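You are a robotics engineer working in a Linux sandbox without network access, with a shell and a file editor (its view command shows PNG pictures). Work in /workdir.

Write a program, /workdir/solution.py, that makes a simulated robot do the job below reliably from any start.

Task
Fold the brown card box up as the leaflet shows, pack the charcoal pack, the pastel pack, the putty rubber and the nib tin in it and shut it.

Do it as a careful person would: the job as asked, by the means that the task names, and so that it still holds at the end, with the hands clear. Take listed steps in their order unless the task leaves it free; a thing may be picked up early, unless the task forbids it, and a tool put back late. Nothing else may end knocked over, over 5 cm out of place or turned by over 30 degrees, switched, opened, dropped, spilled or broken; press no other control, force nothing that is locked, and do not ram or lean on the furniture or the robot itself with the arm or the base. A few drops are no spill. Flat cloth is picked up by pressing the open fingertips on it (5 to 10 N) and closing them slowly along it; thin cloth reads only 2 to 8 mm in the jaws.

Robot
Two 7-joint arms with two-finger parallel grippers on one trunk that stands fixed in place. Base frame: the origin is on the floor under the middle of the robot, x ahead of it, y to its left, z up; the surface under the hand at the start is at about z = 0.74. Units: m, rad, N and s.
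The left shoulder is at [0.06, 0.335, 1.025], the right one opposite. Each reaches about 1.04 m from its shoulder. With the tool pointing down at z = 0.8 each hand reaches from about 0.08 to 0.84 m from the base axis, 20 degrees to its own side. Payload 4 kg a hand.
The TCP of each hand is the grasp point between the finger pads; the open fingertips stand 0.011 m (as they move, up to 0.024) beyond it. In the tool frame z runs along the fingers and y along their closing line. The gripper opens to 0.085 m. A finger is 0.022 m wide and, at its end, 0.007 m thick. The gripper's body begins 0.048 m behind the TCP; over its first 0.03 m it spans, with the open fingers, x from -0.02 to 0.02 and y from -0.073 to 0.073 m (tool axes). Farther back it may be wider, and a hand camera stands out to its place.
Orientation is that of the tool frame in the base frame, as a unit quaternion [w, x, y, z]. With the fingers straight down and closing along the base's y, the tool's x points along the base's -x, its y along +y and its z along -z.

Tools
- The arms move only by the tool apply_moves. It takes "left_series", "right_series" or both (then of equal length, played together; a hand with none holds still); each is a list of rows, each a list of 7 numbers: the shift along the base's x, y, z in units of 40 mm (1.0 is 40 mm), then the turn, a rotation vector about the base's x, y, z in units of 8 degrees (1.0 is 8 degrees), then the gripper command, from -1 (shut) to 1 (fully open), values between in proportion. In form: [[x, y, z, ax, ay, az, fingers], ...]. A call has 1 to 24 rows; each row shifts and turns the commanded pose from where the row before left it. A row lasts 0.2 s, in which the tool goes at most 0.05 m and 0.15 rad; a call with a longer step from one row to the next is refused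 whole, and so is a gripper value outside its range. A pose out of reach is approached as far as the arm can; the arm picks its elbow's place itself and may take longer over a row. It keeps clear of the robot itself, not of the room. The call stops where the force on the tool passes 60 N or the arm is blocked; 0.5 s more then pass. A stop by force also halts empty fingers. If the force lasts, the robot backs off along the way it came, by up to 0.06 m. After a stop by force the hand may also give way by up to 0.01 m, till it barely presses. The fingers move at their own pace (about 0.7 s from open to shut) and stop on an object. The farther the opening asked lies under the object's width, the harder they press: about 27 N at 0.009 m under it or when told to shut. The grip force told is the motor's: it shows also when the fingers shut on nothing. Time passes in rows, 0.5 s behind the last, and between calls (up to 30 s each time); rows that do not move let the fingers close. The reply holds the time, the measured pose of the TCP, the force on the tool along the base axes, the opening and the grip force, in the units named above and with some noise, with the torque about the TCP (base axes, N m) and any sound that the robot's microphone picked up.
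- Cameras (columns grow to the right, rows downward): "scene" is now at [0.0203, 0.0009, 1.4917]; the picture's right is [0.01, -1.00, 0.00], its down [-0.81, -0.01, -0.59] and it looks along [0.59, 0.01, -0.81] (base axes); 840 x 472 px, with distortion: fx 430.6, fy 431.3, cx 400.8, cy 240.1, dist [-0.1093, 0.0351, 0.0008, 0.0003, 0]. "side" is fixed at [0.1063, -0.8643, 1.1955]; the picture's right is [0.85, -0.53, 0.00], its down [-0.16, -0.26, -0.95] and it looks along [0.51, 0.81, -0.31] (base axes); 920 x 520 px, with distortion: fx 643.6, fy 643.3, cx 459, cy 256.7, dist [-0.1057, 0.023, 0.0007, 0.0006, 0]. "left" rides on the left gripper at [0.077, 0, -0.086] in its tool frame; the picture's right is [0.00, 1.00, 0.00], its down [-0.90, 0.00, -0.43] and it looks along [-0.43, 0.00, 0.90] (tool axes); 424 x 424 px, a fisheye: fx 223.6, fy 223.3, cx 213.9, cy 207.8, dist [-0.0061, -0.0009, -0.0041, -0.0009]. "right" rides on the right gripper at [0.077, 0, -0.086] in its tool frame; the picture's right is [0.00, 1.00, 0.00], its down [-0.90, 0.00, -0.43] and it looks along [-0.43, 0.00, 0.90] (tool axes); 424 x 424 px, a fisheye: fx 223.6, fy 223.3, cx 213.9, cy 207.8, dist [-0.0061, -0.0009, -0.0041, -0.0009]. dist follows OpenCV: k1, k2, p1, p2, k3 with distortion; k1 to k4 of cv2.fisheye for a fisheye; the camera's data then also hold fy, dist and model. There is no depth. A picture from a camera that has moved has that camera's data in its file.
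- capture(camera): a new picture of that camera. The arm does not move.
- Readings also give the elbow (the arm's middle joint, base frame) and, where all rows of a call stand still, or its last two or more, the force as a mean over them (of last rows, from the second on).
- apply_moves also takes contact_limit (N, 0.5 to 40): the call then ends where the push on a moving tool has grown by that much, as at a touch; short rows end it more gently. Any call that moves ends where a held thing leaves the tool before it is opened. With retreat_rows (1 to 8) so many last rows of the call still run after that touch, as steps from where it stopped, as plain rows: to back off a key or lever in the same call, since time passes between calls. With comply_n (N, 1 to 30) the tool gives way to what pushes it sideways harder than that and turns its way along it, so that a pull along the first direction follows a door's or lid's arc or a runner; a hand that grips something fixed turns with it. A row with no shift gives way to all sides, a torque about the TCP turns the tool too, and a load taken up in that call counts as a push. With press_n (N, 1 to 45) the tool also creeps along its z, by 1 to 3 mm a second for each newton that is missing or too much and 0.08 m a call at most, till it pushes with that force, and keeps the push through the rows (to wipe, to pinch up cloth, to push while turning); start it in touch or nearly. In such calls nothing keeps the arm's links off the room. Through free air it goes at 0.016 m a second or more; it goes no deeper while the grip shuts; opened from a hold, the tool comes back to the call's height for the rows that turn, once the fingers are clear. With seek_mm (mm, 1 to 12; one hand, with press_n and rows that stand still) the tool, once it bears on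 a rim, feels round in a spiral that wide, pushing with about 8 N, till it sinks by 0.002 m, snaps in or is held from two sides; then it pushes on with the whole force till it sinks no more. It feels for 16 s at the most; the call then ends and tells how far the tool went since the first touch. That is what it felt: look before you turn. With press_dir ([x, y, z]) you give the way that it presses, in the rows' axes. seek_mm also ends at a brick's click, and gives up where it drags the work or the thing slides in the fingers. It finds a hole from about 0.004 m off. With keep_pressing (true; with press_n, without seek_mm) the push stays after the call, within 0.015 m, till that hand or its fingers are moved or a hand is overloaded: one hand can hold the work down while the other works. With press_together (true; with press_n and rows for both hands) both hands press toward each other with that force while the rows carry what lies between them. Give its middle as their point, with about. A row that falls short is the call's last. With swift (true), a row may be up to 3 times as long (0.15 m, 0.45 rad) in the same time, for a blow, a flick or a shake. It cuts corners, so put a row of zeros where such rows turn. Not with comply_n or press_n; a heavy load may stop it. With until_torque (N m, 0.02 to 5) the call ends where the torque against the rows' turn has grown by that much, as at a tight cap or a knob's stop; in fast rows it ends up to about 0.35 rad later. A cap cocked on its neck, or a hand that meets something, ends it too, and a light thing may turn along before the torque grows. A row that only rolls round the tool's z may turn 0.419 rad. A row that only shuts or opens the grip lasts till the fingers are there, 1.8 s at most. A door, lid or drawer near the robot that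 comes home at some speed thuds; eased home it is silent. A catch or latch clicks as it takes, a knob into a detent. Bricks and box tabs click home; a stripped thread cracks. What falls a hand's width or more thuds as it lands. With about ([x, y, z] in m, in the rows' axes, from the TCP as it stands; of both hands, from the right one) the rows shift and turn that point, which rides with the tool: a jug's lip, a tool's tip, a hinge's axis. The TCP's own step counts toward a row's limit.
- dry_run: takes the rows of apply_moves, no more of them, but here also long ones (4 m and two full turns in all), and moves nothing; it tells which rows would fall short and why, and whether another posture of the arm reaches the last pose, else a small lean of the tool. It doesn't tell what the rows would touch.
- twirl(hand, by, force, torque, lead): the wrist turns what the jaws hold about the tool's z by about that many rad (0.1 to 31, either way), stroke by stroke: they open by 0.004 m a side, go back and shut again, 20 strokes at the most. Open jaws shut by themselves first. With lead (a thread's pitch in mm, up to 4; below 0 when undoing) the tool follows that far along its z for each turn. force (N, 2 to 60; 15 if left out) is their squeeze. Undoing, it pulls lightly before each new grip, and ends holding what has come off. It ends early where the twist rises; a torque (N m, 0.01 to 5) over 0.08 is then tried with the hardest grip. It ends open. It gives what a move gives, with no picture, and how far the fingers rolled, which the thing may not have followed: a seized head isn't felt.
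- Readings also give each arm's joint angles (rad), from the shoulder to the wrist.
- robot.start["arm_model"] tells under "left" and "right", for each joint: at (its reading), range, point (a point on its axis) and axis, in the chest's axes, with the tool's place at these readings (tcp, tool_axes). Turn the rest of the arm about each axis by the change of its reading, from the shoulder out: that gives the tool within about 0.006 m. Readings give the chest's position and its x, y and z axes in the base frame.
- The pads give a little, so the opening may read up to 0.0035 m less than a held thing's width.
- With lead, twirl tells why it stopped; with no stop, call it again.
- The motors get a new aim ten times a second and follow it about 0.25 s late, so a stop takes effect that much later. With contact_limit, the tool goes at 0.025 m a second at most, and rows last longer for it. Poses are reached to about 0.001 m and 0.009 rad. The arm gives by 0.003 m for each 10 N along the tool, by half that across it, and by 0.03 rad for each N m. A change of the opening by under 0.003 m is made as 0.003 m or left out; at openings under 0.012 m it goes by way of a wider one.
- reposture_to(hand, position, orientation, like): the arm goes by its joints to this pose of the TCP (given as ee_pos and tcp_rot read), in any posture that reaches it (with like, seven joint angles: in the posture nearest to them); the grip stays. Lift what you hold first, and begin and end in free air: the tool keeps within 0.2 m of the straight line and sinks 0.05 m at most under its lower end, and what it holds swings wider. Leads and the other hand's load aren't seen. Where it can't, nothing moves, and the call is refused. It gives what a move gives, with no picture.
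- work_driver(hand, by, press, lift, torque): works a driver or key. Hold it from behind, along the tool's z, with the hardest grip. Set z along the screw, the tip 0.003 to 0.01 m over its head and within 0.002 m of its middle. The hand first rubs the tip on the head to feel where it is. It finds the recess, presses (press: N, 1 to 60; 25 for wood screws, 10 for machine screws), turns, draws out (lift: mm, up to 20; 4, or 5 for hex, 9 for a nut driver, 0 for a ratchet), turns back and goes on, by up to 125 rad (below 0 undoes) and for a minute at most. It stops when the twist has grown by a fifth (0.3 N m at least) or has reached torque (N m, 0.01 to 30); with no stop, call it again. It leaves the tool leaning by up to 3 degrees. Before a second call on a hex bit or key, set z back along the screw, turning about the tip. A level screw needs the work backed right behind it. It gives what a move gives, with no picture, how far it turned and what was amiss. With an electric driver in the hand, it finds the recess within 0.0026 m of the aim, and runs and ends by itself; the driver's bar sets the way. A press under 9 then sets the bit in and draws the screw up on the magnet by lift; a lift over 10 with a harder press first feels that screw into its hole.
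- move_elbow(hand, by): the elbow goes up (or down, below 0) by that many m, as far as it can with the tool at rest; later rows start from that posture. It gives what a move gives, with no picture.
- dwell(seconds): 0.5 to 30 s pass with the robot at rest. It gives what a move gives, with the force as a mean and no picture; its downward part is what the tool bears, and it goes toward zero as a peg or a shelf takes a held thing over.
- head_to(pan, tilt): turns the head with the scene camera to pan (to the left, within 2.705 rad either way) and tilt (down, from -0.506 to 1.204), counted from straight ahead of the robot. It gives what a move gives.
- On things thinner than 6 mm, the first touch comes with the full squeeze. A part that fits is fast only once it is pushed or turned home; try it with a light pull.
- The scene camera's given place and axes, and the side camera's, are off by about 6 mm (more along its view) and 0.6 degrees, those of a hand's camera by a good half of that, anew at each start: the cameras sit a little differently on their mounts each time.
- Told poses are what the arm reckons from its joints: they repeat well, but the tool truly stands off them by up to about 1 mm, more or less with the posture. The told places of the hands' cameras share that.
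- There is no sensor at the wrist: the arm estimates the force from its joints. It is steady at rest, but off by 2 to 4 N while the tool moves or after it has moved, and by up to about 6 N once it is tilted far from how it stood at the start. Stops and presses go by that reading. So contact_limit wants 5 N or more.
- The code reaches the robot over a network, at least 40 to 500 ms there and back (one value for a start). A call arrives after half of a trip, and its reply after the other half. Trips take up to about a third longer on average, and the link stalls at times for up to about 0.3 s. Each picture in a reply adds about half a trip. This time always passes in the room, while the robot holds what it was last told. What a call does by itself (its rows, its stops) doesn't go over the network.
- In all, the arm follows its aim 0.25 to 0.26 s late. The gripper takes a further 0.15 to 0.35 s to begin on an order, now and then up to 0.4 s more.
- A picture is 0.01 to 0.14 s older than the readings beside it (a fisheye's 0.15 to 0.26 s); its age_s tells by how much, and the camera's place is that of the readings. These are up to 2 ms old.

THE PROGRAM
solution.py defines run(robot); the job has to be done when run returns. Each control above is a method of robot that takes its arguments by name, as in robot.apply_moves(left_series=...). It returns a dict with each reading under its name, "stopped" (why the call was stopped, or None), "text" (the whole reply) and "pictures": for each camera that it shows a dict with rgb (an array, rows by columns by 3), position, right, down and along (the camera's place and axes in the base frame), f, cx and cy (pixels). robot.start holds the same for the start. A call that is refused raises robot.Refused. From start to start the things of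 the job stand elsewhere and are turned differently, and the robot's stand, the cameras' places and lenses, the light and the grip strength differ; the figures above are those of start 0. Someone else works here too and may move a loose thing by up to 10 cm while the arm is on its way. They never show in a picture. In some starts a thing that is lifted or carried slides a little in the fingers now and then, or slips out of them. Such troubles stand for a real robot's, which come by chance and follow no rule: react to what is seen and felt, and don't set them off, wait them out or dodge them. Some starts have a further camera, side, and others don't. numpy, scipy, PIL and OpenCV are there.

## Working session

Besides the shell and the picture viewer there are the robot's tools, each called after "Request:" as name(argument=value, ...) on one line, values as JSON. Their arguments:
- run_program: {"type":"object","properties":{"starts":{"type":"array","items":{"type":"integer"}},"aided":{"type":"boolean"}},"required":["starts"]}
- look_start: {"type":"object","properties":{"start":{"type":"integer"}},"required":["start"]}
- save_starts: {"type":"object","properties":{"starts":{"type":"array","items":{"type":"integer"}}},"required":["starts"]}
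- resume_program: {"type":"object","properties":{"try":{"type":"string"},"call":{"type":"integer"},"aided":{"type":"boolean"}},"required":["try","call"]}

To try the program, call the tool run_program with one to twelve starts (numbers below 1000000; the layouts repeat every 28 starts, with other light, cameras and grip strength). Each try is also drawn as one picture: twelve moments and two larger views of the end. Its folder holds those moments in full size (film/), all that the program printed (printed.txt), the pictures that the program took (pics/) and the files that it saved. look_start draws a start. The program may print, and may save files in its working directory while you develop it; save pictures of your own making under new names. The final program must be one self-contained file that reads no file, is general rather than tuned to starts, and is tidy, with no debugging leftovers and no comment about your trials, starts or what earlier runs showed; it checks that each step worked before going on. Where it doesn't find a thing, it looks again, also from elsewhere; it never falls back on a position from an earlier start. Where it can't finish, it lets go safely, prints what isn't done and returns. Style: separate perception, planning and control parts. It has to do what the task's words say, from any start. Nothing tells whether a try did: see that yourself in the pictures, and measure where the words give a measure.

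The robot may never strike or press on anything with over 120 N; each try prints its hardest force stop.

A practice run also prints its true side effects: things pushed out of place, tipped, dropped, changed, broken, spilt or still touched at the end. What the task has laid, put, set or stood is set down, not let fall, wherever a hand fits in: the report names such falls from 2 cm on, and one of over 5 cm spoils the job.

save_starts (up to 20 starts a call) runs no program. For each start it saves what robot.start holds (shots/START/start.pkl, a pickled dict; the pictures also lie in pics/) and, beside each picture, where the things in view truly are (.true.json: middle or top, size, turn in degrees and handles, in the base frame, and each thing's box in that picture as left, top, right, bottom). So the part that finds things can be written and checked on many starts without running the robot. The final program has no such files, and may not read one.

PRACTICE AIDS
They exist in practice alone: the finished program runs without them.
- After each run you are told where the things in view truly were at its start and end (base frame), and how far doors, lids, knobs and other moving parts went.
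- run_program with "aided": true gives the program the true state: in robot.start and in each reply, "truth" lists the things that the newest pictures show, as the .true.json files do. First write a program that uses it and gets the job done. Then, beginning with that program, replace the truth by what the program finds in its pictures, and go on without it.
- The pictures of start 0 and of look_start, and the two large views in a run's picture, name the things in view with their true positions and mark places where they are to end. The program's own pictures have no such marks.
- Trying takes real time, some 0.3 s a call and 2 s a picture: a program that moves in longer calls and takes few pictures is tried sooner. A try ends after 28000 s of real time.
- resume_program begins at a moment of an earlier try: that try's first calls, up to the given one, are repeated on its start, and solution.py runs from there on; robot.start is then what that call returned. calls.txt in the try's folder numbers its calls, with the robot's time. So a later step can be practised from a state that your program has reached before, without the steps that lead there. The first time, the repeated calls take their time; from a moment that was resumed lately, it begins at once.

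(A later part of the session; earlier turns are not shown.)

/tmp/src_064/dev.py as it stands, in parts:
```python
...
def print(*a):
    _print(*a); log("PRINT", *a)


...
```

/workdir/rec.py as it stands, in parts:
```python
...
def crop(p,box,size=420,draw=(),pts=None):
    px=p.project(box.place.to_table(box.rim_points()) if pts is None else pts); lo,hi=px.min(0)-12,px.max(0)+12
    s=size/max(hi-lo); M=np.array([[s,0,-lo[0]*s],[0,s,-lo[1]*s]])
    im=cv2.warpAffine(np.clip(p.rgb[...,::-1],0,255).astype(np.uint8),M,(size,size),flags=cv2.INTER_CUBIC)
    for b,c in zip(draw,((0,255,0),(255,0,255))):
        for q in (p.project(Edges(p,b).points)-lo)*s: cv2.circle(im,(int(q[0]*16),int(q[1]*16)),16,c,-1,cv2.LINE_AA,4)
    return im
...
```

```bash
cd /workdir; cmp solution.py old/solution_064.py && cmp solution.py runs/064_start179/solution.py && echo "solution.py is the tried file"
python3 - <<'EOF'
from PIL import Image, ImageDraw
import glob
ds=sorted(glob.glob('runs/064_start*'))
W,H=480,300
sheet=Image.new('RGB',(W*4,H*3))
for i,d in enumerate(ds):
    im=Image.open(sorted(glob.glob(d+'/film/*.png'))[-1]).convert('RGB')
    w,h=im.size
    c=im.crop((int(w*.22),int(h*.30),int(w*.72),int(h*.86))).resize((W,H),Image.LANCZOS)
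    ImageDraw.Draw(c).text((6,6),d[-3:],fill=(255,0,0))
    sheet.paste(c,((i%4)*W,(i//4)*H))
sheet.save('/tmp/ends.png')
ps=sorted(glob.glob('runs/064_start179/pics/*.png'),key=lambda p:int(p.split('/')[-1].split('_')[0]))
print(ps[-4:])
a=Image.open([p for p in ps if 'scene' in p][-1]).convert('RGB').crop((250,200,500,400)).resize((1000,800),Image.LANCZOS)
b=Image.open([p for p in ps if 'scene' not in p][-1]).convert('RGB').resize((800,800),Image.LANCZOS)
im=Image.new('RGB',(1800,800)); im.paste(a,(0,0)); im.paste(b,(1000,0)); im.save('/tmp/e179.png')
EOF
grep -nE "open\(|pickle|truth|#.*(start [0-9]|run [0-9]|trial|TODO)" solution.py; grep -nE "^(import|from) " solution.py; grep -n "print(" solution.py
```

```text
solution.py is the tried file
['runs/064_start179/pics/535_scene.png', 'runs/064_start179/pics/536_left.png', 'runs/064_start179/pics/555_scene.png', 'runs/064_start179/pics/558_left.png']
7:from itertools import product
8:from math import dist
9:from typing import NamedTuple
11:import cv2
12:import numpy as np
13:from scipy import ndimage
14:from scipy.optimize import least_squares
15:from scipy.spatial import KDTree
16:from scipy.spatial.transform import Rotation
1631:                print(f"Taking the {hand} hand away: {trouble}.")
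1775:                print(f"Trying to {goal}: {trouble}.")
1986:        print("The box is folded, packed and shut.")
1988:        print(f"Stopped: {error}. Not done: {', '.join(name for name, _ in remaining)}.")
```

View /tmp/ends.png

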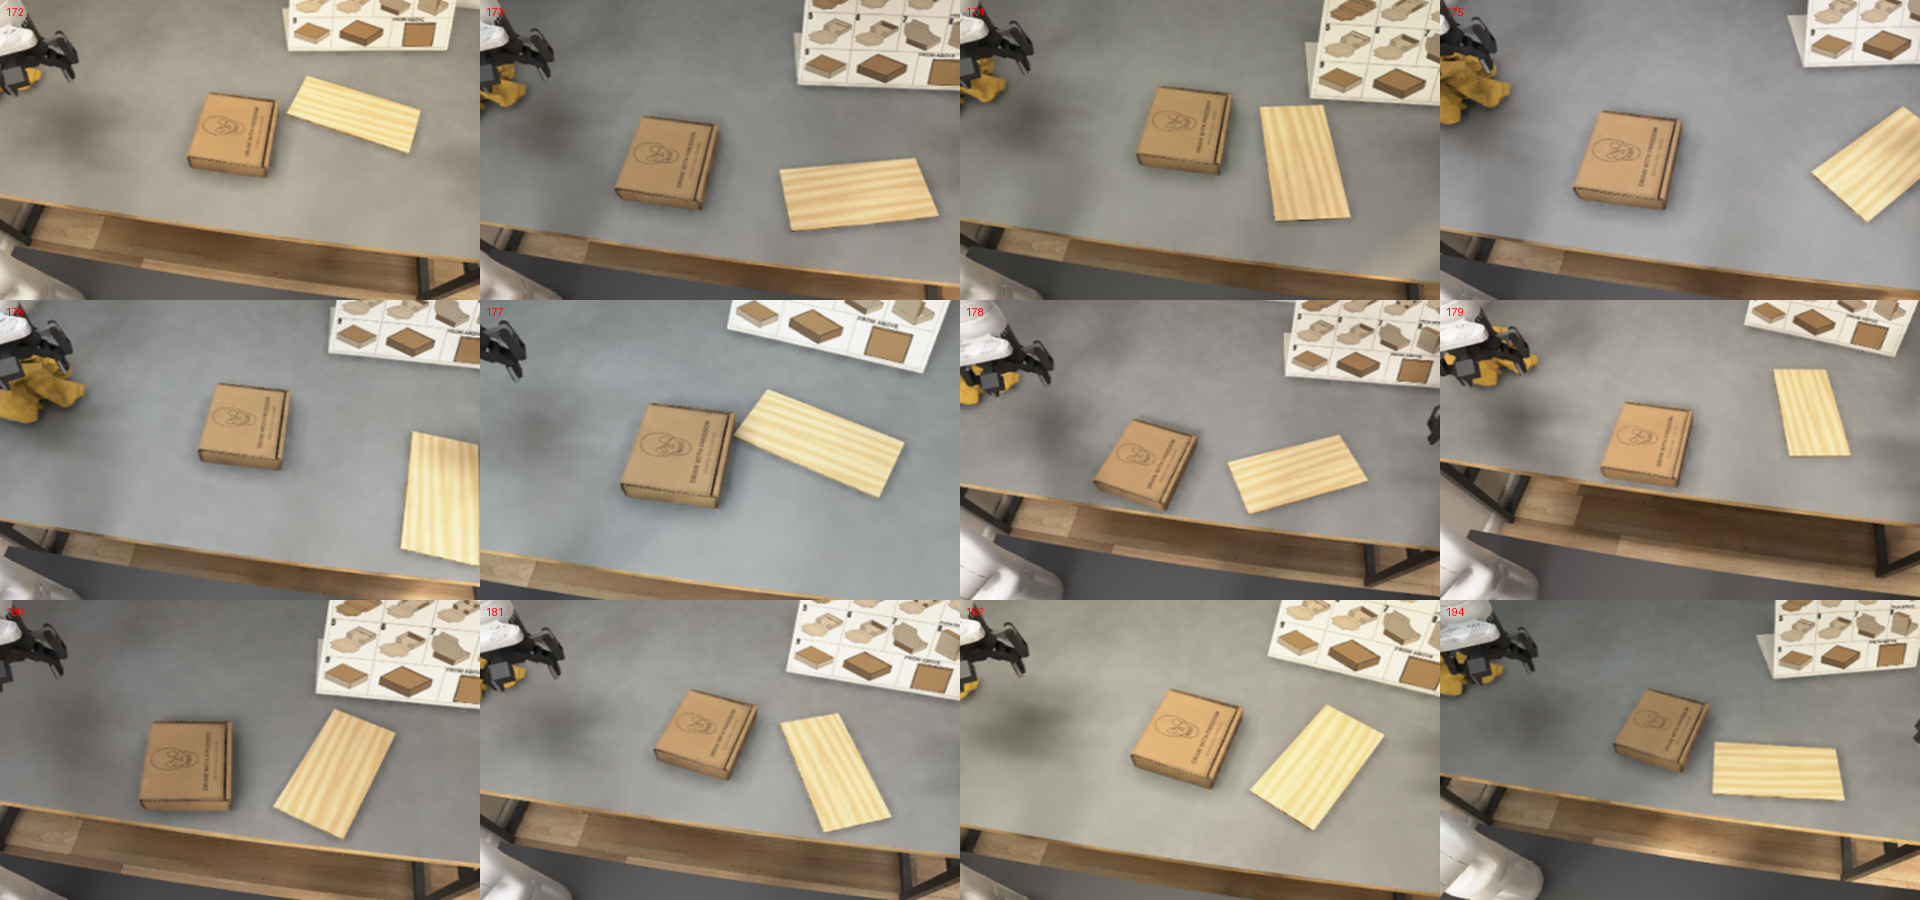

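View /tmp/e179.png

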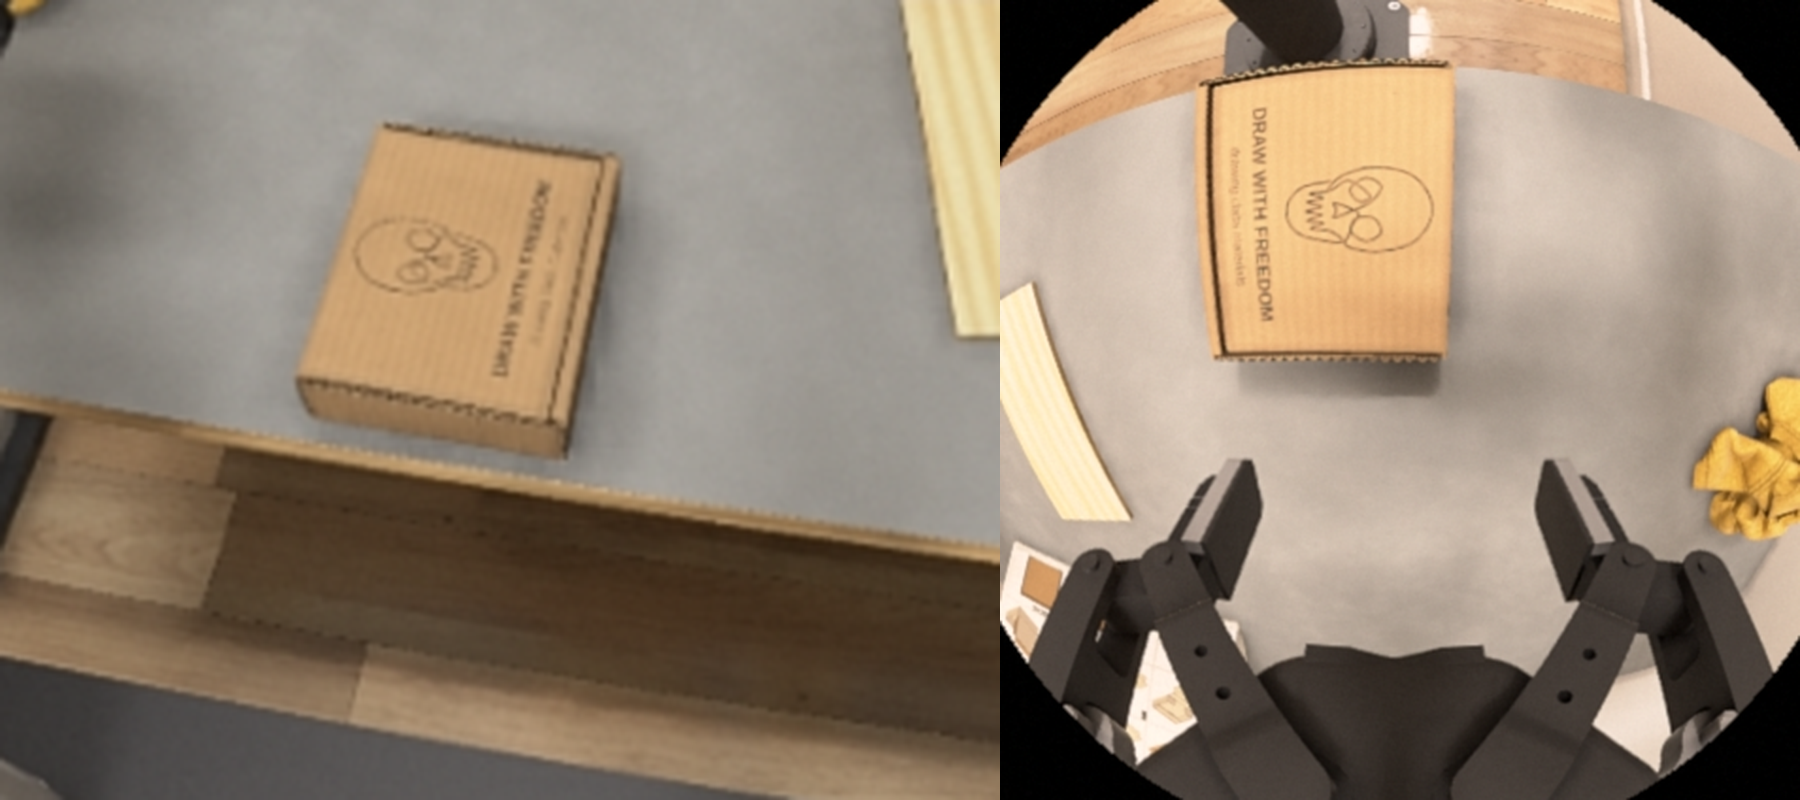

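```bash
cd /workdir; for s in 181 172 177; do echo "== $s"; awk '{c[$4]++; if($4=="dwell") d=d" "$1} END{for(k in c) printf "%s=%d ",k,c[k]; print "\ndwells at"d}' runs/064_start$s/calls.txt; done
```

```text
== 181
head_to=1 reposture_to=52 apply_moves=315 capture=116 dwell=11 
dwells at 45 86 112 122 152 162 259 284 309 334 486
== 172
head_to=1 reposture_to=58 apply_moves=330 capture=124 dwell=11 
dwells at 71 113 140 150 179 189 287 312 337 363 515
== 177
head_to=1 reposture_to=58 apply_moves=354 capture=128 dwell=13 
dwells at 45 87 113 123 152 163 193 223 319 344 369 394 545
```

View /workdir/runs/064_start177/film.png

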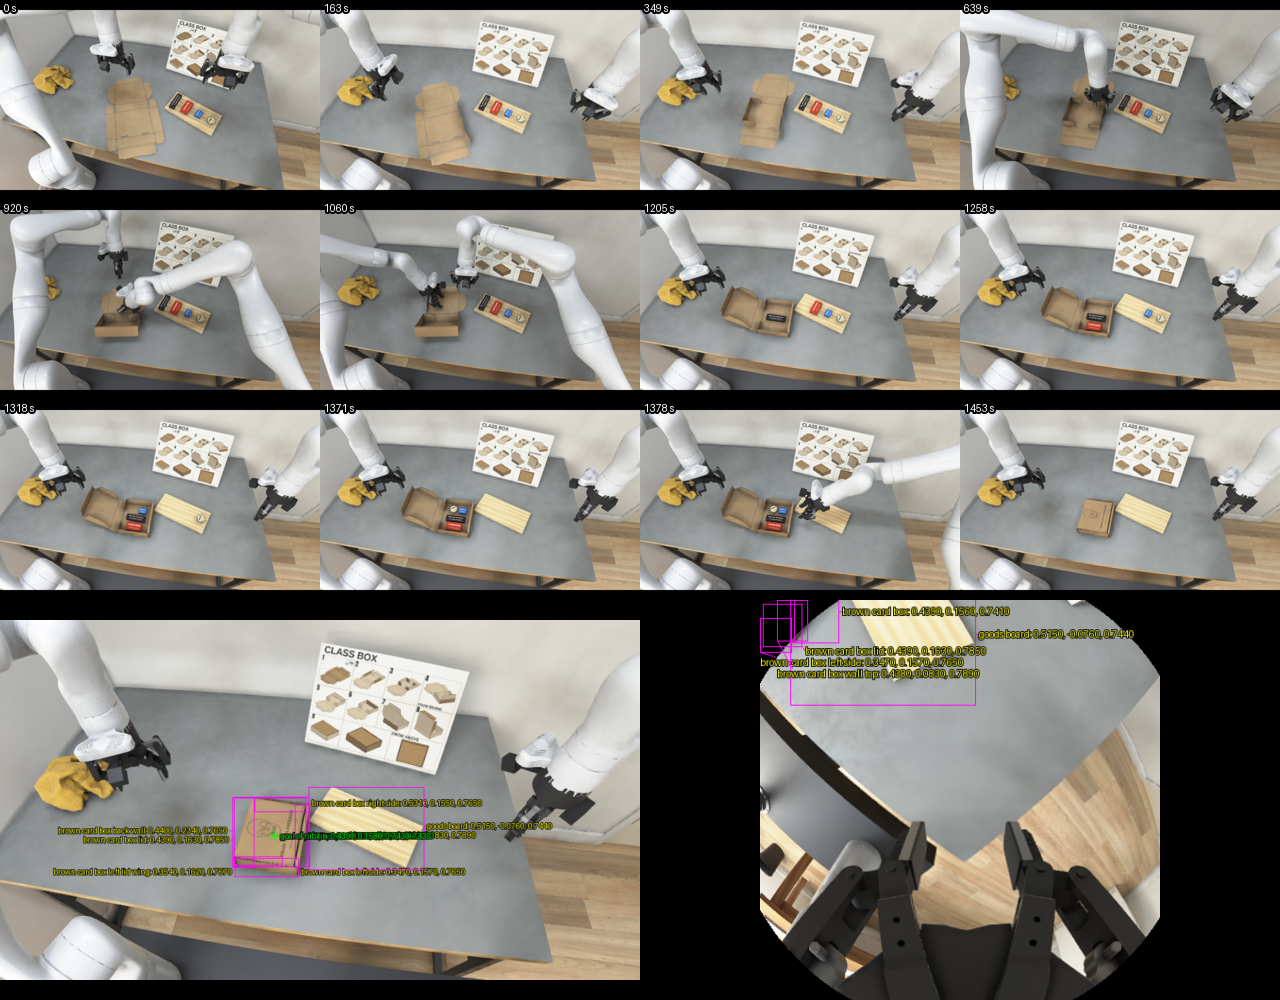

